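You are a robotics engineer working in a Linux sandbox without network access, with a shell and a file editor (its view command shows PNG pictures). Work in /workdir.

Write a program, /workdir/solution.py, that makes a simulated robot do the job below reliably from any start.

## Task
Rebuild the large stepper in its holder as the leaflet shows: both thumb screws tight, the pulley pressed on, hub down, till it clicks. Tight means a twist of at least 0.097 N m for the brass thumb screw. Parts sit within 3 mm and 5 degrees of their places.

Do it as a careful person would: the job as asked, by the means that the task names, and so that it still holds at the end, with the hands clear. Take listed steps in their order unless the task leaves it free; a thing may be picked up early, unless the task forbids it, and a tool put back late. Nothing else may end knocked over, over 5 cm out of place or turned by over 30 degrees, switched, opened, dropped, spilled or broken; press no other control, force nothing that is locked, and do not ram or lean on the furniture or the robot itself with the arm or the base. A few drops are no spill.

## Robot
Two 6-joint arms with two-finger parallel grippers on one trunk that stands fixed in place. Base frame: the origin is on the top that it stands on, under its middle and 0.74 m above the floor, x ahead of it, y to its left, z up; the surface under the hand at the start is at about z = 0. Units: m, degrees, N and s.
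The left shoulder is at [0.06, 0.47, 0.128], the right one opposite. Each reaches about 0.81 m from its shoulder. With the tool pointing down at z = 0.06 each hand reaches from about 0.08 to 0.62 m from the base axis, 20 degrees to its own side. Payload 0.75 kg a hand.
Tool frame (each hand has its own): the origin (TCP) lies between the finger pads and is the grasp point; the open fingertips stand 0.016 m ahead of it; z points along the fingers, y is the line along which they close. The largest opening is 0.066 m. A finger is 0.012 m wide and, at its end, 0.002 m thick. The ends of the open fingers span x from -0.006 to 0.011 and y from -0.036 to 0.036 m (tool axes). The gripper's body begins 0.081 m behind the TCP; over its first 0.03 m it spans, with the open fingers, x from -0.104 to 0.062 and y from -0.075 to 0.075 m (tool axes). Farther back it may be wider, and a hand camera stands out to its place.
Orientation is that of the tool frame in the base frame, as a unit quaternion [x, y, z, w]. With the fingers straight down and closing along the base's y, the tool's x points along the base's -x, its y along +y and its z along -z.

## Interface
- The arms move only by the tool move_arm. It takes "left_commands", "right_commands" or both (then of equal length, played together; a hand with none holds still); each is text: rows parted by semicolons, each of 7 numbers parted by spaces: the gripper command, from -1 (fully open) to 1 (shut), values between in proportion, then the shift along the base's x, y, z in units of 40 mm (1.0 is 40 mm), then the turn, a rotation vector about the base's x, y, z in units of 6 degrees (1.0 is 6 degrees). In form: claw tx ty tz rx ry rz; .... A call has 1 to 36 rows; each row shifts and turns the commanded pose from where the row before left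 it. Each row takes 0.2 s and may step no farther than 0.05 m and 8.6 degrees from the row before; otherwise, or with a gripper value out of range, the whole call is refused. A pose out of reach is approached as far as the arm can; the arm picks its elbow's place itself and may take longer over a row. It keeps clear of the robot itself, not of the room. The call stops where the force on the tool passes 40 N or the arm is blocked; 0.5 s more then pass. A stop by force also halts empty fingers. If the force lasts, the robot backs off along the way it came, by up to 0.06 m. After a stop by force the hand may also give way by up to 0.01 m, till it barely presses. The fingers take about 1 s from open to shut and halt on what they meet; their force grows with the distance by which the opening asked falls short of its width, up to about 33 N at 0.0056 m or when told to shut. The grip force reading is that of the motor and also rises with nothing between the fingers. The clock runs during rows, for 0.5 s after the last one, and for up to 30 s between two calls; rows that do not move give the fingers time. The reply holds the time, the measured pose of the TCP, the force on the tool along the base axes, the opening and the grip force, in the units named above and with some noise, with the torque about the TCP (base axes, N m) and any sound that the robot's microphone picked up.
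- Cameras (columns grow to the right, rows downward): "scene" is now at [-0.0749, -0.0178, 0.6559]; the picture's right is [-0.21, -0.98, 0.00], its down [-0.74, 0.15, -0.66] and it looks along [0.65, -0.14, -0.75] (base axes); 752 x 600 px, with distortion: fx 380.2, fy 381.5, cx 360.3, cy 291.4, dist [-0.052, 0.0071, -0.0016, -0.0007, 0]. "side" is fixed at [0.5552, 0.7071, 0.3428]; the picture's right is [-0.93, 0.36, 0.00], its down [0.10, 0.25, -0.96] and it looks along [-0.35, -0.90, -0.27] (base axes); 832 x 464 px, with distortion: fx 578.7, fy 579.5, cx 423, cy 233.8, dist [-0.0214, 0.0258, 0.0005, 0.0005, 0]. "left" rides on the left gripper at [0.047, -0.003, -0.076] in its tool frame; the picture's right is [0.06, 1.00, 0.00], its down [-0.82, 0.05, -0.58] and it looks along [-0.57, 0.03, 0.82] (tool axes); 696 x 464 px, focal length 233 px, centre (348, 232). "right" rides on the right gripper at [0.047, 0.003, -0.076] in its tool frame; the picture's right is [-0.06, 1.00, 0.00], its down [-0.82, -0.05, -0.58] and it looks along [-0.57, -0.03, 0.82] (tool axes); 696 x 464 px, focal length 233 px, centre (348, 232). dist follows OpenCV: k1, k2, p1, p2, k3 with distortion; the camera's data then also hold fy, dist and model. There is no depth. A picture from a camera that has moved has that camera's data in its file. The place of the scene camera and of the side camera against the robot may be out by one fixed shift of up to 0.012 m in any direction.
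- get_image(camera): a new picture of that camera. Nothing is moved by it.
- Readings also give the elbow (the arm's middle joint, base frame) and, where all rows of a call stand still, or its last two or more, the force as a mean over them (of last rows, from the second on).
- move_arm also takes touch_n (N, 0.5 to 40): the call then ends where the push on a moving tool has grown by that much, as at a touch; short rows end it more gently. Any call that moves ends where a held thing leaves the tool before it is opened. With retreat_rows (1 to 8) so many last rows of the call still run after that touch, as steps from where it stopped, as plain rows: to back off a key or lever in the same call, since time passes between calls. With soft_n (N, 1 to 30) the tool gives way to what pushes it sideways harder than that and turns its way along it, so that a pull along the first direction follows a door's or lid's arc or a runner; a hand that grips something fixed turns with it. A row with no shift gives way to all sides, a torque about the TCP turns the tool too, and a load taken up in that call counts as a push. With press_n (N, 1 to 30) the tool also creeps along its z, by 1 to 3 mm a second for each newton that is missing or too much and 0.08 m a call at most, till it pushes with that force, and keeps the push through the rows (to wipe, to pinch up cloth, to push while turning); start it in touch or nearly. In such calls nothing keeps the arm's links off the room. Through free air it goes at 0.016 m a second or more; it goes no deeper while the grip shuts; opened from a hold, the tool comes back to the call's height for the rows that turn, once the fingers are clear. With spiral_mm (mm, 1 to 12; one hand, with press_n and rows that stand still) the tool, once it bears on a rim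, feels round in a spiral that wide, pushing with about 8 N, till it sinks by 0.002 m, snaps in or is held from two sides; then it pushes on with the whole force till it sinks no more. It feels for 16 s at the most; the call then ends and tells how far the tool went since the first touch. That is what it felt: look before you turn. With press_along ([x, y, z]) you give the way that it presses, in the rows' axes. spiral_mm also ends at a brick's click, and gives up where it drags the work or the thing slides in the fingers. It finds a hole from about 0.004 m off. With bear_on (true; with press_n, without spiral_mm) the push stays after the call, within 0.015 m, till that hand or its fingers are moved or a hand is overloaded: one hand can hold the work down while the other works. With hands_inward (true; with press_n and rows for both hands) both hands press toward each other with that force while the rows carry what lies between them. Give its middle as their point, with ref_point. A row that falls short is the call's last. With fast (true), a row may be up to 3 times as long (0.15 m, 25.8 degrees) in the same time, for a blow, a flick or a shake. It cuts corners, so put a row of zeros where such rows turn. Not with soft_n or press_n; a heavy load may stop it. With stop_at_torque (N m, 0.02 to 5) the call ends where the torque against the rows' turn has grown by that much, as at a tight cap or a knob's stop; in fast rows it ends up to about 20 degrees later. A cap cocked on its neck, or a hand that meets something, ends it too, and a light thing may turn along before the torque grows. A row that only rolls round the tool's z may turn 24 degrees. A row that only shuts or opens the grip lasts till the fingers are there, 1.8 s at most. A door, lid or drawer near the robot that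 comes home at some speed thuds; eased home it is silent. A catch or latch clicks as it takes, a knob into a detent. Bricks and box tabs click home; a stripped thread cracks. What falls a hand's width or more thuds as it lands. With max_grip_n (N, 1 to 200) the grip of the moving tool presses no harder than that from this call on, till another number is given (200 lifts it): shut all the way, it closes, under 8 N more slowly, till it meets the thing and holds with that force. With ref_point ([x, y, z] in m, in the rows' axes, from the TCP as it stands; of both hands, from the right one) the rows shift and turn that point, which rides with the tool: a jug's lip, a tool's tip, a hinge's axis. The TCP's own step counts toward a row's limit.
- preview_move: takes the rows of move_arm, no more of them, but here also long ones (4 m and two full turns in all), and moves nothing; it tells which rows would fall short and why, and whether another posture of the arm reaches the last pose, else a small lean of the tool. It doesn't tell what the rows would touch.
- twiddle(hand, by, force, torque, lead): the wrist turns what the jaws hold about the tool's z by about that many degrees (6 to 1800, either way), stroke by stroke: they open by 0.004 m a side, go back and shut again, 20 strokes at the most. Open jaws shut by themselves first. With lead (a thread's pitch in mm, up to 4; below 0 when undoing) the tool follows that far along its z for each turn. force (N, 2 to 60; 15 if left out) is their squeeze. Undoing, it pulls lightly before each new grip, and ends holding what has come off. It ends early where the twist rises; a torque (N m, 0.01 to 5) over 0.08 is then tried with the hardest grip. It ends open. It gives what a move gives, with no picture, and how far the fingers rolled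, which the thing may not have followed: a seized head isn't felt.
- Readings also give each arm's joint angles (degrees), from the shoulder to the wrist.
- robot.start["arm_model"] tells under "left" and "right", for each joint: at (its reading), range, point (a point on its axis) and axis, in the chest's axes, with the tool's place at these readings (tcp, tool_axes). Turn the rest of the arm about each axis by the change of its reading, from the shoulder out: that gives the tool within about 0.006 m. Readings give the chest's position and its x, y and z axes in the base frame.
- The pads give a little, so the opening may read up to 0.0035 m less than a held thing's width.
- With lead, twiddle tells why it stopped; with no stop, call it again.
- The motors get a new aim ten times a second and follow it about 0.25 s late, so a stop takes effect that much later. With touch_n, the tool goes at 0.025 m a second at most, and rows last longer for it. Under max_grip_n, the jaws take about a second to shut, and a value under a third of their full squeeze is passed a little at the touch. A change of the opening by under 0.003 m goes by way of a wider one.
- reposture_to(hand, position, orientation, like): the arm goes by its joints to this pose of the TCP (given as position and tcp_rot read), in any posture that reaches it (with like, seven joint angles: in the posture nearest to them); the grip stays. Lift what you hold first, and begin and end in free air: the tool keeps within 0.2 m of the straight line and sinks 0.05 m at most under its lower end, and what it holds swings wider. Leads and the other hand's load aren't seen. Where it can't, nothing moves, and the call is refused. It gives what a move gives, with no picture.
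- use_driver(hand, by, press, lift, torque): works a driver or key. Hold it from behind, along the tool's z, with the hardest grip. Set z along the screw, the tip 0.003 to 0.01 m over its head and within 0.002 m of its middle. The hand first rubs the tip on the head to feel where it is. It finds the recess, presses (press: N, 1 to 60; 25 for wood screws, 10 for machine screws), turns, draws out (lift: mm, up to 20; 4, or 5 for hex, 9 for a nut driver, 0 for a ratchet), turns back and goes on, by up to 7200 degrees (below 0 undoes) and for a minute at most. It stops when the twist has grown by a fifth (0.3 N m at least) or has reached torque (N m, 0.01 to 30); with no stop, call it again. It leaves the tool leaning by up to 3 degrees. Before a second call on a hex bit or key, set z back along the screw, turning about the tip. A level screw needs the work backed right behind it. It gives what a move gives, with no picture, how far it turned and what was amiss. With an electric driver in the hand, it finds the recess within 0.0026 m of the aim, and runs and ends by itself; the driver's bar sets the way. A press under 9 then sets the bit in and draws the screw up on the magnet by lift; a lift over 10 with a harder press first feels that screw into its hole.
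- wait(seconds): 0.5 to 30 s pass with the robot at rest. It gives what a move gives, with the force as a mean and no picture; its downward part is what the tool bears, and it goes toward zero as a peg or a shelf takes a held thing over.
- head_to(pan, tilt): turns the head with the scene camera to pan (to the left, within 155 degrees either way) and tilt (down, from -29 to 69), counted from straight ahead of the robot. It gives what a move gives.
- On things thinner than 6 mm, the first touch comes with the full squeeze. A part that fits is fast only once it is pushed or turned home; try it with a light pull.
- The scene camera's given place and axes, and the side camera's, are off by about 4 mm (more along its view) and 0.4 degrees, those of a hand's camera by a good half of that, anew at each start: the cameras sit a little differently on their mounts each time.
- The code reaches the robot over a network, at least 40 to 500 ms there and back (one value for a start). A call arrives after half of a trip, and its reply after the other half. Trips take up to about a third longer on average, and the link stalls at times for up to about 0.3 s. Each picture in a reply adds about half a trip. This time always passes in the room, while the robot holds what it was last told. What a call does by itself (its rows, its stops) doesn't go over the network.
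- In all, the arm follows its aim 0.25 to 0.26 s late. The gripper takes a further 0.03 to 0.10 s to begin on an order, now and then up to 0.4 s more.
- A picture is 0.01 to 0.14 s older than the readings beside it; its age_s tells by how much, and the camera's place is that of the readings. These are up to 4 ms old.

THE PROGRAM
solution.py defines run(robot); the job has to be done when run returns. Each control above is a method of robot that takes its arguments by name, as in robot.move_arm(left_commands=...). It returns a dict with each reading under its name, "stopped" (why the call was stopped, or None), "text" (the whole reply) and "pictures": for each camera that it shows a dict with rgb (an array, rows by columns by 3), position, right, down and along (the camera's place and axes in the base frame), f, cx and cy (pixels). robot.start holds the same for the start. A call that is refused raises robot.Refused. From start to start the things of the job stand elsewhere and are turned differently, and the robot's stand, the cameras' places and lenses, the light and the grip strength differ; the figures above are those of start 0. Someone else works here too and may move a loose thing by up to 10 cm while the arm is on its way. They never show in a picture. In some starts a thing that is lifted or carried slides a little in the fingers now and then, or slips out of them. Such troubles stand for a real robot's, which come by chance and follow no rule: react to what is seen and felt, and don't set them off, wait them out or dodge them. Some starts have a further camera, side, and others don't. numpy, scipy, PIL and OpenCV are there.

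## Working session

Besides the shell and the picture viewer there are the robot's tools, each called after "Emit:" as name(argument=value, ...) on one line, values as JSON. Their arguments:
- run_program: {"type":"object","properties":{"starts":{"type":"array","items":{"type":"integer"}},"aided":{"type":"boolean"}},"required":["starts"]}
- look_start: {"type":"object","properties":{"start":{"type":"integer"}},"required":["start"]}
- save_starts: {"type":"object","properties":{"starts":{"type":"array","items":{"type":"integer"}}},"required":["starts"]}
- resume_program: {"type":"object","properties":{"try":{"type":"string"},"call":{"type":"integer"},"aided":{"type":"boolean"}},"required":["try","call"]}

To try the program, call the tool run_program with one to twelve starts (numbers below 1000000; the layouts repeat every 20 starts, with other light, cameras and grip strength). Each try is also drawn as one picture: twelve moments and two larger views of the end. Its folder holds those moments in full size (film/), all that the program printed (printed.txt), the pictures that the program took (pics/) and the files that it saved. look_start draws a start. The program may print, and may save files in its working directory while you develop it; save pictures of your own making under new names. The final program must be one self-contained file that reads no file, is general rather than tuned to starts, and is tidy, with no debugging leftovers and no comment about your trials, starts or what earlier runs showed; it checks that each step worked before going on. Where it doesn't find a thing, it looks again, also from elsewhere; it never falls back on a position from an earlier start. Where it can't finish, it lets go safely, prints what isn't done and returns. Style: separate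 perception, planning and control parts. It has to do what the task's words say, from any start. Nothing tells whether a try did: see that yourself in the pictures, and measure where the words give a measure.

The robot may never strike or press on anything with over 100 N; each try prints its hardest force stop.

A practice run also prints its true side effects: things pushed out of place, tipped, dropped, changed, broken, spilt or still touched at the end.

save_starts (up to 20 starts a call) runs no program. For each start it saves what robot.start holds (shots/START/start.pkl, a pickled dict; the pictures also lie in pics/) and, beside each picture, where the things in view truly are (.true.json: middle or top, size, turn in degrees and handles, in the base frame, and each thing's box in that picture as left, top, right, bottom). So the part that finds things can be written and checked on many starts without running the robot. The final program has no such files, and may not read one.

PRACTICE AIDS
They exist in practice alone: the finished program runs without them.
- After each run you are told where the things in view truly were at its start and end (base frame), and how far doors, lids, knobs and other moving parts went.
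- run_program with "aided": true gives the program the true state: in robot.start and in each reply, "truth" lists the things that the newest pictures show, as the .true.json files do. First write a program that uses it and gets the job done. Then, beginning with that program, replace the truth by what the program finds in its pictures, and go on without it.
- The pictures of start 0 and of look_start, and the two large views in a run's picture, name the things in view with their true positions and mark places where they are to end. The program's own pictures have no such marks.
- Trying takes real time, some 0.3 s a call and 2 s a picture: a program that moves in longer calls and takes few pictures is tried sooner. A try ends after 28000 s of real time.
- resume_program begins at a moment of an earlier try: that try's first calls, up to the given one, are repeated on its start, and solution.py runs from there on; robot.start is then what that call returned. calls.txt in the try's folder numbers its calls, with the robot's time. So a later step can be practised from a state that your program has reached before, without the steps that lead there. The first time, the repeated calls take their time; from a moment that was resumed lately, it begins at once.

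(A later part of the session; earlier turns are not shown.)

Emit:
run_program(starts=[876,877,878,879,880,881,882,883,884,885,886,887])

```text
start 876: the program ran to its end; ended at 681 s after 478 calls; force stops 0; side effects: none; picture: runs/047_start876/film.png
truly, at the start (base frame, m): motor holder middle [0.403, 0.047, 0.009], turned -105.0 degrees; rear end cap middle [0.278, 0.249, 0.018], turned 91.0 degrees; wound stator middle [0.277, 0.093, 0.02], turned -93.0 degrees; toothed rotor middle [0.412, -0.288, 0.043], turned -85.0 degrees; front end cap middle [0.19, 0.075, 0.01], turned -136.0 degrees; brass thumb screw middle [0.42, -0.182, 0.049], turned -90.0 degrees; brass thumb screw middle [0.36, -0.182, 0.049], turned -90.0 degrees; blue belt pulley middle [0.499, 0.063, 0.009], turned 172.0 degrees; large stepper parts board middle [0.355, -0.13, 0.022], turned -90.0 degrees; large stepper parts board middle [0.363, 0.231, 0.005], turned -87.0 degrees; large stepper leaflet middle [0.625, 0.017, 0.133], turned -90.0 degrees
truly, at the end (base frame, m): motor holder middle [0.403, 0.047, 0.009], turned -105.0 degrees; rear end cap middle [0.4, 0.048, 0.021], turned -106.0 degrees; wound stator middle [0.403, 0.047, 0.048], turned -106.0 degrees; toothed rotor middle [0.403, 0.047, 0.064], turned -86.0 degrees; front end cap middle [0.403, 0.047, 0.076], turned -106.0 degrees; brass thumb screw middle [0.418, 0.021, 0.061], turned -98.0 degrees; brass thumb screw middle [0.388, 0.074, 0.061], turned -175.0 degrees; blue belt pulley middle [0.403, 0.047, 0.097], turned -158.0 degrees; large stepper parts board middle [0.363, 0.231, 0.005], turned -87.0 degrees; large stepper parts board middle [0.355, -0.13, 0.022], turned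 -90.0 degrees; orange t-shirt middle [0.353, 0.593, 0.048], its own corners (two of the hem, then the upper outer ends) [[0.447, 0.601, 0.008], [0.342, 0.573, 0.006], [0.433, 0.722, 0.016], [0.422, 0.533, 0.005]], the middle of its top edge [0.242, 0.625, 0.009], 12% lying open; white laundry basket middle [0.455, 0.615, 0.043], turned -90.0 degrees; large stepper leaflet middle [0.625, 0.017, 0.133], turned -90.0 degrees; green t-shirt middle [0.561, 0.621, 0.05], its own corners (two of the hem, then the upper outer ends) [[0.463, 0.664, 0.006], [0.495, 0.646, 0.005], [0.464, 0.581, 0.034], [0.465, 0.596, 0.008]], the middle of its top edge [0.62, 0.6, 0.082], 13% lying open

start 877: the program ran to its end; ended at 669 s after 541 calls; force stops 0; side effects: none; picture: runs/047_start877/film.png
truly, at the start (base frame, m): motor holder middle [0.447, 0.048, 0.009], turned -102.0 degrees; rear end cap middle [0.171, 0.258, 0.009], turned 175.0 degrees; wound stator middle [0.415, 0.289, 0.029], turned 52.0 degrees; toothed rotor middle [0.299, 0.063, 0.043], turned 6.0 degrees; front end cap middle [0.224, 0.109, 0.01], turned 94.0 degrees; brass thumb screw middle [0.42, -0.182, 0.049], turned -90.0 degrees; brass thumb screw middle [0.36, -0.182, 0.049], turned -90.0 degrees; blue belt pulley middle [0.241, -0.287, 0.009], turned -160.0 degrees; large stepper parts board middle [0.355, -0.13, 0.022], turned -90.0 degrees; large stepper parts board middle [0.384, 0.235, 0.005], turned -84.0 degrees; large stepper leaflet middle [0.632, 0.041, 0.133], turned -90.0 degrees
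truly, at the end (base frame, m): motor holder middle [0.447, 0.048, 0.009], turned -102.0 degrees; rear end cap middle [0.444, 0.049, 0.021], turned -103.0 degrees; wound stator middle [0.447, 0.048, 0.048], turned 77.0 degrees; toothed rotor middle [0.447, 0.048, 0.064], turned 22.0 degrees; front end cap middle [0.447, 0.048, 0.076], turned 77.0 degrees; brass thumb screw middle [0.431, 0.074, 0.061], turned -47.0 degrees; brass thumb screw middle [0.464, 0.022, 0.061], turned -22.0 degrees; blue belt pulley middle [0.447, 0.048, 0.097], turned -83.0 degrees; large stepper parts board middle [0.384, 0.235, 0.005], turned -84.0 degrees; large stepper parts board middle [0.355, -0.131, 0.022], turned -90.0 degrees; orange t-shirt middle [0.353, 0.592, 0.048], its own corners (two of the hem, then the upper outer ends) [[0.447, 0.601, 0.008], [0.343, 0.573, 0.006], [0.434, 0.721, 0.016], [0.422, 0.533, 0.005]], the middle of its top edge [0.243, 0.625, 0.009], 12% lying open; white laundry basket middle [0.455, 0.615, 0.043], turned -90.0 degrees; large stepper leaflet middle [0.632, 0.041, 0.133], turned -90.0 degrees

start 878: the program ran to its end; ended at 762 s after 479 calls; force stops 0; side effects: none; picture: runs/047_start878/film.png
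truly, at the start (base frame, m): motor holder middle [0.339, 0.034, 0.009], turned -176.0 degrees; rear end cap middle [0.472, 0.287, 0.018], turned -80.0 degrees; wound stator middle [0.428, 0.178, 0.029], turned 93.0 degrees; toothed rotor middle [0.332, 0.177, 0.052], turned 4.0 degrees; front end cap middle [0.164, -0.092, 0.01], turned 29.0 degrees; brass thumb screw middle [0.429, -0.196, 0.049], turned -91.0 degrees; brass thumb screw middle [0.369, -0.194, 0.049], turned -91.0 degrees; blue belt pulley middle [0.197, -0.21, 0.009], turned -149.0 degrees; large stepper parts board middle [0.365, -0.142, 0.022], turned -91.0 degrees; large stepper parts board middle [0.36, 0.255, 0.005], turned -97.0 degrees; large stepper leaflet middle [0.59, -0.001, 0.133], turned -90.0 degrees
truly, at the end (base frame, m): motor holder middle [0.339, 0.034, 0.009], turned -176.0 degrees; rear end cap middle [0.339, 0.038, 0.021], turned -176.0 degrees; wound stator middle [0.339, 0.034, 0.048], turned 4.0 degrees; toothed rotor middle [0.339, 0.034, 0.064], turned 2.0 degrees; front end cap middle [0.339, 0.034, 0.076], turned 4.0 degrees; brass thumb screw middle [0.359, 0.057, 0.061], turned -131.0 degrees; brass thumb screw middle [0.319, 0.012, 0.061], turned -123.0 degrees; blue belt pulley middle [0.339, 0.034, 0.097], turned 156.0 degrees; large stepper parts board middle [0.36, 0.255, 0.005], turned -97.0 degrees; large stepper parts board middle [0.364, -0.143, 0.022], turned -92.0 degrees; orange t-shirt middle [0.353, 0.592, 0.048], its own corners (two of the hem, then the upper outer ends) [[0.447, 0.601, 0.008], [0.343, 0.573, 0.006], [0.434, 0.721, 0.016], [0.422, 0.533, 0.005]], the middle of its top edge [0.243, 0.625, 0.009], 12% lying open; white laundry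 basket middle [0.455, 0.615, 0.043], turned -90.0 degrees; large stepper leaflet middle [0.59, -0.001, 0.133], turned -90.0 degrees; green t-shirt middle [0.561, 0.621, 0.05], its own corners (two of the hem, then the upper outer ends) [[0.463, 0.664, 0.006], [0.495, 0.645, 0.005], [0.464, 0.581, 0.034], [0.465, 0.596, 0.008]], the middle of its top edge [0.62, 0.6, 0.082], 13% lying open

start 879: the program ran to its end; ended at 720 s after 491 calls; force stops 0; side effects: none; picture: runs/047_start879/film.png
truly, at the start (base frame, m): motor holder middle [0.324, 0.049, 0.009], turned 0.0 degrees; rear end cap middle [0.24, 0.157, 0.016], turned -169.0 degrees; wound stator middle [0.35, 0.202, 0.029], turned -142.0 degrees; toothed rotor middle [0.494, -0.288, 0.016], turned 21.0 degrees; front end cap middle [0.179, -0.243, 0.01], turned 61.0 degrees; brass thumb screw middle [0.42, -0.182, 0.049], turned -90.0 degrees; brass thumb screw middle [0.36, -0.182, 0.049], turned -90.0 degrees; blue belt pulley middle [0.335, -0.048, 0.018], turned 18.0 degrees; large stepper parts board middle [0.355, -0.13, 0.022], turned -90.0 degrees; large stepper parts board middle [0.344, 0.234, 0.005], turned -82.0 degrees; large stepper leaflet middle [0.605, 0.073, 0.133], turned -90.0 degrees
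truly, at the end (base frame, m): motor holder middle [0.324, 0.049, 0.009], turned 0.0 degrees; rear end cap middle [0.324, 0.045, 0.021], turned -1.0 degrees; wound stator middle [0.324, 0.049, 0.048], turned 179.0 degrees; toothed rotor middle [0.324, 0.049, 0.064], turned 164.0 degrees; front end cap middle [0.324, 0.049, 0.076], turned -1.0 degrees; brass thumb screw middle [0.302, 0.028, 0.061], turned -103.0 degrees; brass thumb screw middle [0.345, 0.07, 0.061], turned -89.0 degrees; blue belt pulley middle [0.324, 0.049, 0.097], turned 20.0 degrees; large stepper parts board middle [0.344, 0.234, 0.005], turned -82.0 degrees; large stepper parts board middle [0.355, -0.13, 0.022], turned -90.0 degrees; orange t-shirt middle [0.353, 0.592, 0.048], its own corners (two of the hem, then the upper outer ends) [[0.447, 0.601, 0.008], [0.343, 0.573, 0.006], [0.434, 0.721, 0.016], [0.422, 0.533, 0.005]], the middle of its top edge [0.243, 0.625, 0.009], 12% lying open; large stepper leaflet middle [0.605, 0.073, 0.133], turned -90.0 degrees; white laundry basket middle [0.455, 0.615, 0.043], turned -90.0 degrees; green t-shirt middle [0.561, 0.621, 0.05], its own corners (two of the hem, then the upper outer ends) [[0.463, 0.664, 0.006], [0.495, 0.645, 0.005], [0.464, 0.581, 0.034], [0.465, 0.596, 0.008]], the middle of its top edge [0.62, 0.6, 0.082], 13% lying open
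Trouble: the rotor isn't where it should be

start 880: the program ran to its end; ended at 720 s after 487 calls; force stops 0; side effects: none; picture: runs/047_start880/film.png
truly, at the start (base frame, m): motor holder middle [0.42, 0.038, 0.009], turned -176.0 degrees; rear end cap middle [0.292, 0.219, 0.018], turned -18.0 degrees; wound stator middle [0.415, 0.257, 0.029], turned 68.0 degrees; toothed rotor middle [0.314, -0.292, 0.016], turned 3.0 degrees; front end cap middle [0.302, 0.048, 0.01], turned -6.0 degrees; brass thumb screw middle [0.423, -0.189, 0.049], turned -87.0 degrees; brass thumb screw middle [0.363, -0.192, 0.049], turned -87.0 degrees; blue belt pulley middle [0.273, -0.02, 0.009], turned -55.0 degrees; large stepper parts board middle [0.391, 0.224, 0.005], turned -77.0 degrees; large stepper parts board middle [0.356, -0.14, 0.022], turned -87.0 degrees; large stepper leaflet middle [0.63, 0.05, 0.133], turned -90.0 degrees; orange t-shirt middle [0.353, 0.593, 0.048], its own corners (two of the hem, then the upper outer ends) [[0.447, 0.601, 0.008], [0.342, 0.573, 0.006], [0.433, 0.722, 0.016], [0.422, 0.533, 0.005]], the middle of its top edge [0.242, 0.625, 0.009], 12% lying open; white laundry basket middle [0.455, 0.615, 0.043], turned -90.0 degrees
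truly, at the end (base frame, m): motor holder middle [0.42, 0.038, 0.009], turned -176.0 degrees; rear end cap middle [0.419, 0.042, 0.021], turned -176.0 degrees; wound stator middle [0.42, 0.038, 0.048], turned 4.0 degrees; toothed rotor middle [0.42, 0.038, 0.064], turned -115.0 degrees; front end cap middle [0.419, 0.038, 0.076], turned 4.0 degrees; brass thumb screw middle [0.44, 0.061, 0.061], turned -81.0 degrees; brass thumb screw middle [0.4, 0.015, 0.061], turned -104.0 degrees; blue belt pulley middle [0.42, 0.038, 0.097], turned -95.0 degrees; large stepper parts board middle [0.392, 0.224, 0.005], turned -77.0 degrees; large stepper parts board middle [0.355, -0.141, 0.022], turned -88.0 degrees; orange t-shirt middle [0.353, 0.593, 0.048], its own corners (two of the hem, then the upper outer ends) [[0.447, 0.601, 0.008], [0.342, 0.573, 0.006], [0.433, 0.722, 0.016], [0.422, 0.533, 0.005]], the middle of its top edge [0.242, 0.625, 0.009], 12% lying open; white laundry basket middle [0.455, 0.615, 0.043], turned -90.0 degrees; large stepper leaflet middle [0.63, 0.05, 0.133], turned -90.0 degrees; green t-shirt middle [0.561, 0.621, 0.05], its own corners (two of the hem, then the upper outer ends) [[0.463, 0.664, 0.006], [0.495, 0.646, 0.005], [0.464, 0.581, 0.034], [0.465, 0.596, 0.008]], the middle of its top edge [0.62, 0.6, 0.082], 13% lying open
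Trouble: the left arm was stopped: stopped in row 8 (left hand): the held thing left the tool; the commanded pose is now the measured one

start 881: the program ran to its end; ended at 686 s after 471 calls; force stops 0; side effects: none; picture: runs/047_start881/film.png
truly, at the start (base frame, m): motor holder middle [0.312, 0.061, 0.009], turned 86.0 degrees; rear end cap middle [0.437, 0.263, 0.018], turned -108.0 degrees; wound stator middle [0.444, 0.177, 0.029], turned 173.0 degrees; toothed rotor middle [0.487, 0.031, 0.043], turned -172.0 degrees; front end cap middle [0.255, -0.222, 0.019], turned -155.0 degrees; brass thumb screw middle [0.4, -0.211, 0.049], turned -97.0 degrees; brass thumb screw middle [0.34, -0.204, 0.049], turned -97.0 degrees; blue belt pulley middle [0.418, 0.088, 0.009], turned -172.0 degrees; large stepper parts board middle [0.37, 0.246, 0.005], turned -99.0 degrees; large stepper parts board middle [0.341, -0.152, 0.022], turned -97.0 degrees; large stepper leaflet middle [0.63, 0.05, 0.133], turned -90.0 degrees
truly, at the end (base frame, m): motor holder middle [0.312, 0.061, 0.009], turned 86.0 degrees; rear end cap middle [0.315, 0.061, 0.021], turned 85.0 degrees; wound stator middle [0.312, 0.061, 0.048], turned 86.0 degrees; toothed rotor middle [0.312, 0.061, 0.064], turned 169.0 degrees; front end cap middle [0.312, 0.061, 0.076], turned -95.0 degrees; brass thumb screw middle [0.332, 0.038, 0.061], turned -104.0 degrees; brass thumb screw middle [0.292, 0.085, 0.061], turned -103.0 degrees; blue belt pulley middle [0.312, 0.061, 0.097], turned 124.0 degrees; large stepper parts board middle [0.37, 0.246, 0.005], turned -99.0 degrees; large stepper parts board middle [0.341, -0.153, 0.022], turned -97.0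 degrees; orange t-shirt middle [0.353, 0.593, 0.048], its own corners (two of the hem, then the upper outer ends) [[0.447, 0.601, 0.008], [0.342, 0.573, 0.006], [0.433, 0.722, 0.016], [0.422, 0.533, 0.005]], the middle of its top edge [0.242, 0.625, 0.009], 12% lying open; white laundry basket middle [0.455, 0.615, 0.043], turned -90.0 degrees; large stepper leaflet middle [0.63, 0.05, 0.133], turned -90.0 degrees; green t-shirt middle [0.561, 0.621, 0.05], its own corners (two of the hem, then the upper outer ends) [[0.463, 0.664, 0.006], [0.495, 0.646, 0.005], [0.464, 0.581, 0.034], [0.465, 0.596, 0.008]], the middle of its top edge [0.62, 0.6, 0.082], 13% lying open

start 882: the program ran to its end; ended at 596 s after 457 calls; force stops 0; side effects: none; picture: runs/047_start882/film.png
truly, at the start (base frame, m): motor holder middle [0.278, 0.045, 0.009], turned 160.0 degrees; rear end cap middle [0.476, 0.255, 0.015], turned 92.0 degrees; wound stator middle [0.195, 0.273, 0.02], turned -12.0 degrees; toothed rotor middle [0.259, -0.166, 0.052], turned 153.0 degrees; front end cap middle [0.263, -0.081, 0.019], turned -80.0 degrees; brass thumb screw middle [0.42, -0.182, 0.049], turned -90.0 degrees; brass thumb screw middle [0.36, -0.182, 0.049], turned -90.0 degrees; blue belt pulley middle [0.36, -0.116, 0.018], turned 53.0 degrees; large stepper parts board middle [0.355, -0.13, 0.022], turned -90.0 degrees; large stepper parts board middle [0.355, 0.23, 0.005], turned -90.0 degrees; large stepper leaflet middle [0.591, -0.03, 0.133], turned -95.0 degrees; orange t-shirt middle [0.353, 0.593, 0.048], its own corners (two of the hem, then the upper outer ends) [[0.447, 0.601, 0.008], [0.342, 0.573, 0.006], [0.433, 0.722, 0.016], [0.422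, 0.533, 0.005]], the middle of its top edge [0.242, 0.625, 0.009], 12% lying open
truly, at the end (base frame, m): motor holder middle [0.278, 0.045, 0.009], turned 160.0 degrees; rear end cap middle [0.279, 0.048, 0.021], turned 159.0 degrees; wound stator middle [0.278, 0.045, 0.048], turned -22.0 degrees; toothed rotor middle [0.278, 0.045, 0.064], turned 162.0 degrees; front end cap middle [0.278, 0.045, 0.076], turned -21.0 degrees; brass thumb screw middle [0.306, 0.058, 0.061], turned -144.0 degrees; brass thumb screw middle [0.25, 0.033, 0.061], turned -107.0 degrees; blue belt pulley middle [0.278, 0.045, 0.097], turned 46.0 degrees; large stepper parts board middle [0.355, 0.23, 0.005], turned -90.0 degrees; large stepper parts board middle [0.355, -0.13, 0.022], turned -90.0 degrees; orange t-shirt middle [0.353, 0.593, 0.048], its own corners (two of the hem, then the upper outer ends) [[0.447, 0.601, 0.008], [0.342, 0.573, 0.006], [0.433, 0.722, 0.016], [0.422, 0.533, 0.005]], the middle of its top edge [0.242, 0.625, 0.009], 12% lying open; white laundry basket middle [0.455, 0.615, 0.043], turned -90.0 degrees; large stepper leaflet middle [0.591, -0.03, 0.133], turned -95.0 degrees; green t-shirt middle [0.561, 0.621, 0.05], its own corners (two of the hem, then the upper outer ends) [[0.463, 0.664, 0.006], [0.495, 0.646, 0.005], [0.464, 0.581, 0.034], [0.465, 0.596, 0.008]], the middle of its top edge [0.62, 0.6, 0.082], 13% lying open

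start 883: the program ran to its end; ended at 654 s after 464 calls; force stops 0; side effects: none; picture: runs/047_start883/film.png
truly, at the start (base frame, m): motor holder middle [0.377, 0.053, 0.009], turned -91.0 degrees; rear end cap middle [0.318, 0.315, 0.018], turned 111.0 degrees; wound stator middle [0.141, 0.109, 0.02], turned 94.0 degrees; toothed rotor middle [0.379, 0.164, 0.052], turned -94.0 degrees; front end cap middle [0.517, -0.25, 0.01], turned -132.0 degrees; brass thumb screw middle [0.4, -0.215, 0.049], turned -94.0 degrees; brass thumb screw middle [0.34, -0.211, 0.049], turned -94.0 degrees; blue belt pulley middle [0.482, 0.082, 0.009], turned -35.0 degrees; large stepper parts board middle [0.339, -0.159, 0.022], turned -94.0 degrees; large stepper parts board middle [0.355, 0.23, 0.005], turned -90.0 degrees; large stepper leaflet middle [0.63, 0.05, 0.133], turned -90.0 degrees
truly, at the end (base frame, m): motor holder middle [0.377, 0.053, 0.009], turned -91.0 degrees; rear end cap middle [0.373, 0.053, 0.021], turned -92.0 degrees; wound stator middle [0.377, 0.053, 0.048], turned 88.0 degrees; toothed rotor middle [0.377, 0.053, 0.064], turned -111.0 degrees; front end cap middle [0.377, 0.053, 0.076], turned -92.0 degrees; brass thumb screw middle [0.356, 0.075, 0.061], turned -139.0 degrees; brass thumb screw middle [0.397, 0.031, 0.061], turned -149.0 degrees; blue belt pulley middle [0.377, 0.053, 0.097], turned -6.0 degrees; large stepper parts board middle [0.355, 0.23, 0.005], turned -90.0 degrees; large stepper parts board middle [0.338, -0.158, 0.022], turned -94.0 degrees; orange t-shirt middle [0.353, 0.593, 0.048], its own corners (two of the hem, then the upper outer ends) [[0.447, 0.601, 0.008], [0.342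, 0.573, 0.006], [0.433, 0.722, 0.016], [0.422, 0.533, 0.005]], the middle of its top edge [0.242, 0.625, 0.009], 12% lying open; white laundry basket middle [0.455, 0.615, 0.043], turned -90.0 degrees; large stepper leaflet middle [0.63, 0.05, 0.133], turned -90.0 degrees; green t-shirt middle [0.561, 0.621, 0.05], its own corners (two of the hem, then the upper outer ends) [[0.463, 0.664, 0.006], [0.495, 0.646, 0.005], [0.464, 0.581, 0.034], [0.465, 0.596, 0.008]], the middle of its top edge [0.62, 0.6, 0.082], 13% lying open

start 884: the program ran to its end; ended at 820 s after 490 calls; force stops 0; side effects: none; picture: runs/047_start884/film.png
truly, at the start (base frame, m): motor holder middle [0.377, 0.051, 0.009], turned -95.0 degrees; rear end cap middle [0.267, 0.093, 0.009], turned -175.0 degrees; wound stator middle [0.436, 0.324, 0.028], turned -47.0 degrees; toothed rotor middle [0.306, 0.242, 0.052], turned -176.0 degrees; front end cap middle [0.305, -0.093, 0.019], turned -67.0 degrees; brass thumb screw middle [0.444, -0.202, 0.049], turned -101.0 degrees; brass thumb screw middle [0.385, -0.191, 0.049], turned -101.0 degrees; blue belt pulley middle [0.24, -0.019, 0.009], turned -149.0 degrees; large stepper parts board middle [0.39, -0.139, 0.022], turned -101.0 degrees; large stepper parts board middle [0.353, 0.239, 0.005], turned -94.0 degrees; large stepper leaflet middle [0.625, 0.025, 0.133], turned -90.0 degrees
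truly, at the end (base frame, m): motor holder middle [0.377, 0.051, 0.009], turned -95.0 degrees; rear end cap middle [0.374, 0.051, 0.021], turned -96.0 degrees; wound stator middle [0.377, 0.051, 0.048], turned -96.0 degrees; toothed rotor middle [0.377, 0.051, 0.064], turned 164.0 degrees; front end cap middle [0.377, 0.051, 0.076], turned -96.0 degrees; brass thumb screw middle [0.358, 0.074, 0.061], turned -157.0 degrees; brass thumb screw middle [0.396, 0.027, 0.061], turned -83.0 degrees; blue belt pulley middle [0.377, 0.051, 0.097], turned -123.0 degrees; large stepper parts board middle [0.353, 0.239, 0.005], turned -94.0 degrees; large stepper parts board middle [0.39, -0.14, 0.022], turned -101.0 degrees; orange t-shirt middle [0.353, 0.592, 0.048], its own corners (two of the hem, then the upper outer ends) [[0.447, 0.601, 0.008], [0.343, 0.573, 0.006], [0.434, 0.721, 0.016], [0.422, 0.533, 0.005]], the middle of its top edge [0.243, 0.625, 0.009], 12% lying open; white laundry basket middle [0.455, 0.615, 0.043], turned -90.0 degrees; large stepper leaflet middle [0.625, 0.025, 0.133], turned -90.0 degrees

start 885: the program ran to its end; ended at 796 s after 527 calls; force stops 0; side effects: none; picture: runs/047_start885/film.png
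truly, at the start (base frame, m): motor holder middle [0.406, -0.057, 0.009], turned -94.0 degrees; rear end cap middle [0.242, 0.056, 0.016], turned 125.0 degrees; wound stator middle [0.381, 0.207, 0.029], turned 118.0 degrees; toothed rotor middle [0.177, -0.025, 0.043], turned 122.0 degrees; front end cap middle [0.168, -0.209, 0.01], turned -136.0 degrees; brass thumb screw middle [0.437, -0.292, 0.049], turned -87.0 degrees; brass thumb screw middle [0.377, -0.295, 0.049], turned -87.0 degrees; blue belt pulley middle [0.312, -0.267, 0.018], turned 72.0 degrees; large stepper parts board middle [0.353, 0.131, 0.005], turned -86.0 degrees; large stepper parts board middle [0.37, -0.244, 0.022], turned -87.0 degrees; large stepper leaflet middle [0.625, -0.019, 0.133], turned -90.0 degrees
truly, at the end (base frame, m): motor holder middle [0.406, -0.058, 0.009], turned -94.0 degrees; rear end cap middle [0.403, -0.057, 0.021], turned -94.0 degrees; wound stator middle [0.406, -0.057, 0.048], turned -94.0 degrees; toothed rotor middle [0.406, -0.057, 0.064], turned 101.0 degrees; front end cap middle [0.406, -0.057, 0.076], turned -95.0 degrees; brass thumb screw middle [0.386, -0.035, 0.061], turned -158.0 degrees; brass thumb screw middle [0.426, -0.081, 0.061], turned -160.0 degrees; blue belt pulley middle [0.406, -0.057, 0.097], turned 112.0 degrees; large stepper parts board middle [0.37, -0.243, 0.022], turned -87.0 degrees; orange t-shirt middle [0.353, 0.493, 0.048], its own corners (two of the hem, then the upper outer ends) [[0.447, 0.501, 0.008], [0.342, 0.473, 0.006], [0.433, 0.622, 0.016], [0.422, 0.433, 0.005]], the middle of its top edge [0.242, 0.525, 0.009], 12% lying open; large stepper parts board middle [0.353, 0.131, 0.005], turned -86.0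 degrees; white laundry basket middle [0.455, 0.515, 0.043], turned -90.0 degrees; green t-shirt middle [0.561, 0.521, 0.05], its own corners (two of the hem, then the upper outer ends) [[0.463, 0.564, 0.006], [0.495, 0.546, 0.005], [0.464, 0.481, 0.034], [0.465, 0.496, 0.008]], the middle of its top edge [0.62, 0.5, 0.082], 13% lying open; large stepper leaflet middle [0.625, -0.019, 0.133], turned -90.0 degrees
Trouble: the front end cap isn't where it should be

start 886: the program ran to its end; ended at 646 s after 482 calls; force stops 0; side effects: none; picture: runs/047_start886/film.png
truly, at the start (base frame, m): motor holder middle [0.419, -0.038, 0.009], turned -4.0 degrees; rear end cap middle [0.267, 0.201, 0.018], turned -117.0 degrees; wound stator middle [0.435, 0.147, 0.029], turned 107.0 degrees; toothed rotor middle [0.223, -0.026, 0.043], turned -42.0 degrees; front end cap middle [0.154, -0.244, 0.01], turned 123.0 degrees; brass thumb screw middle [0.425, -0.306, 0.049], turned -91.0 degrees; brass thumb screw middle [0.365, -0.305, 0.049], turned -91.0 degrees; blue belt pulley middle [0.231, -0.288, 0.009], turned -71.0 degrees; large stepper parts board middle [0.338, 0.144, 0.005], turned -90.0 degrees; large stepper parts board middle [0.361, -0.253, 0.022], turned -91.0 degrees; large stepper leaflet middle [0.612, -0.103, 0.133], turned -89.0 degrees
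truly, at the end (base frame, m): motor holder middle [0.419, -0.038, 0.009], turned -4.0 degrees; rear end cap middle [0.419, -0.042, 0.021], turned -5.0 degrees; wound stator middle [0.419, -0.038, 0.048], turned -5.0 degrees; toothed rotor middle [0.419, -0.038, 0.064], turned -46.0 degrees; front end cap middle [0.419, -0.038, 0.076], turned 175.0 degrees; brass thumb screw middle [0.396, -0.058, 0.061], turned -115.0 degrees; brass thumb screw middle [0.443, -0.019, 0.061], turned -122.0 degrees; blue belt pulley middle [0.419, -0.038, 0.097], turned -77.0 degrees; large stepper parts board middle [0.36, -0.253, 0.022], turned -91.0 degrees; orange t-shirt middle [0.353, 0.492, 0.048], its own corners (two of the hem, then the upper outer ends) [[0.447, 0.501, 0.008], [0.343, 0.473, 0.006], [0.434, 0.621, 0.016], [0.422, 0.433, 0.005]], the middle of its top edge [0.243, 0.525, 0.009], 12% lying open; large stepper parts board middle [0.338, 0.144, 0.005], turned -90.0 degrees; white laundry basket middle [0.455, 0.515, 0.043], turned -90.0 degrees; large stepper leaflet middle [0.612, -0.103, 0.133], turned -89.0 degrees; green t-shirt middle [0.561, 0.521, 0.05], its own corners (two of the hem, then the upper outer ends) [[0.463, 0.564, 0.006], [0.495, 0.545, 0.005], [0.464, 0.481, 0.034], [0.465, 0.496, 0.008]], the middle of its top edge [0.62, 0.5, 0.082], 13% lying open
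Trouble: the pulley isn't where it should be

start 887: the program ran to its end; ended at 705 s after 536 calls; force stops 0; side effects: none; picture: runs/047_start887/film.png
truly, at the start (base frame, m): motor holder middle [0.44, 0.049, 0.009], turned 80.0 degrees; rear end cap middle [0.268, 0.235, 0.018], turned 133.0 degrees; wound stator middle [0.459, 0.206, 0.027], turned -34.0 degrees; toothed rotor middle [0.261, 0.085, 0.043], turned 3.0 degrees; front end cap middle [0.205, -0.136, 0.01], turned 99.0 degrees; brass thumb screw middle [0.444, -0.215, 0.049], turned -94.0 degrees; brass thumb screw middle [0.385, -0.21, 0.049], turned -94.0 degrees; blue belt pulley middle [0.238, -0.208, 0.009], turned 123.0 degrees; large stepper parts board middle [0.349, 0.241, 0.005], turned -99.0 degrees; large stepper parts board middle [0.383, -0.158, 0.022], turned -94.0 degrees; large stepper leaflet middle [0.623, 0.034, 0.133], turned -91.0 degrees
truly, at the end (base frame, m): motor holder middle [0.44, 0.049, 0.009], turned 79.0 degrees; rear end cap middle [0.444, 0.048, 0.021], turned 78.0 degrees; wound stator middle [0.441, 0.049, 0.048], turned -102.0 degrees; toothed rotor middle [0.441, 0.049, 0.064], turned 20.0 degrees; front end cap middle [0.44, 0.049, 0.076], turned 78.0 degrees; brass thumb screw middle [0.457, 0.024, 0.061], turned -103.0 degrees; brass thumb screw middle [0.424, 0.074, 0.061], turned -74.0 degrees; blue belt pulley middle [0.441, 0.049, 0.097], turned 36.0 degrees; large stepper parts board middle [0.349, 0.241, 0.005], turned -99.0 degrees; large stepper parts board middle [0.383, -0.159, 0.022], turned -94.0 degrees; orange t-shirt middle [0.353, 0.593, 0.048], its own corners (two of the hem, then the upper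 outer ends) [[0.447, 0.601, 0.008], [0.342, 0.573, 0.006], [0.433, 0.722, 0.016], [0.422, 0.533, 0.005]], the middle of its top edge [0.242, 0.625, 0.009], 12% lying open; white laundry basket middle [0.455, 0.615, 0.043], turned -90.0 degrees; large stepper leaflet middle [0.623, 0.034, 0.133], turned -91.0 degrees; green t-shirt middle [0.561, 0.621, 0.05], its own corners (two of the hem, then the upper outer ends) [[0.463, 0.664, 0.006], [0.495, 0.646, 0.005], [0.464, 0.581, 0.034], [0.465, 0.596, 0.008]], the middle of its top edge [0.62, 0.6, 0.082], 13% lying open
```

```bash
cd /workdir; cmp solution.py final_047.py && cmp solution.py runs/047_start887/solution.py && echo "same file"; cat runs/047_start*/printed.txt | grep -cE "Not done|read only"; python - <<'EOF'
import glob, cv2, numpy as np, os
t=[]
for s in range(876,888):
    im=cv2.imread(sorted(glob.glob(f'runs/047_start{s}/pics/*.png'))[-1]); w=im.shape[1]
    c=cv2.resize(im[0:210, w//2-105:w//2+105],(250,250),interpolation=cv2.INTER_CUBIC); cv2.putText(c,str(s),(5,20),0,0.7,(0,0,255),2); t.append(c)
fs=sorted(glob.glob('runs/047_start880/pics/*.png')); sc=[f for f in fs if 'scene' in f][2]
ex=[cv2.resize(cv2.imread(fs[fs.index(sc)-1]),(500,333)), cv2.resize(cv2.imread(sc)[60:420,100:640],(500,333)), cv2.resize(cv2.imread(sorted(glob.glob('runs/047_start880/film/*.png'))[-1]),(500,333))]
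cv2.imwrite('v/end047.png',np.vstack([np.hstack(t[:6]),np.hstack(t[6:]),np.hstack(ex)]))
EOF
```

```text
same file
0
```

View /workdir/v/end047.png

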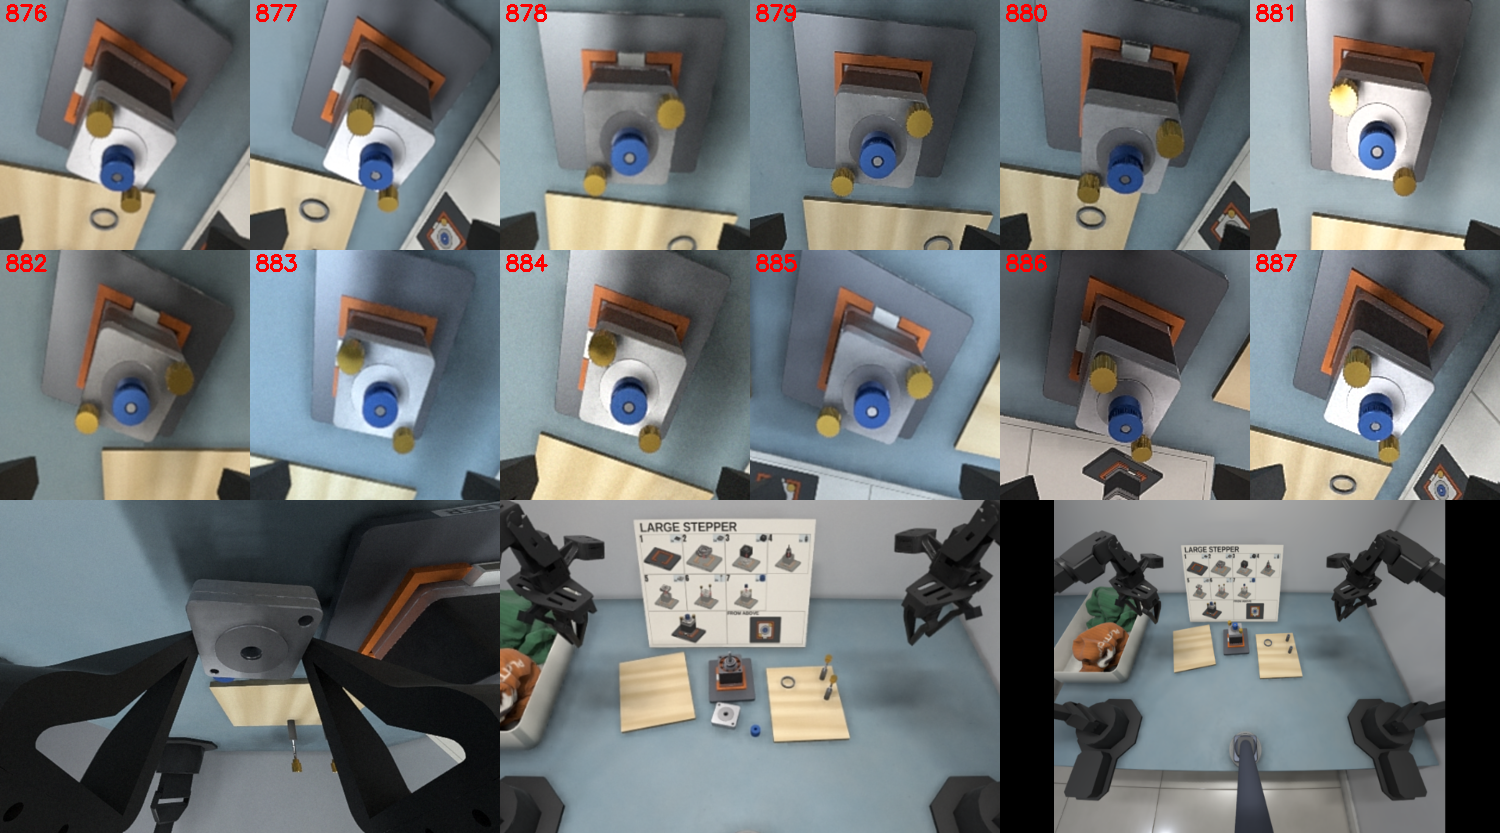

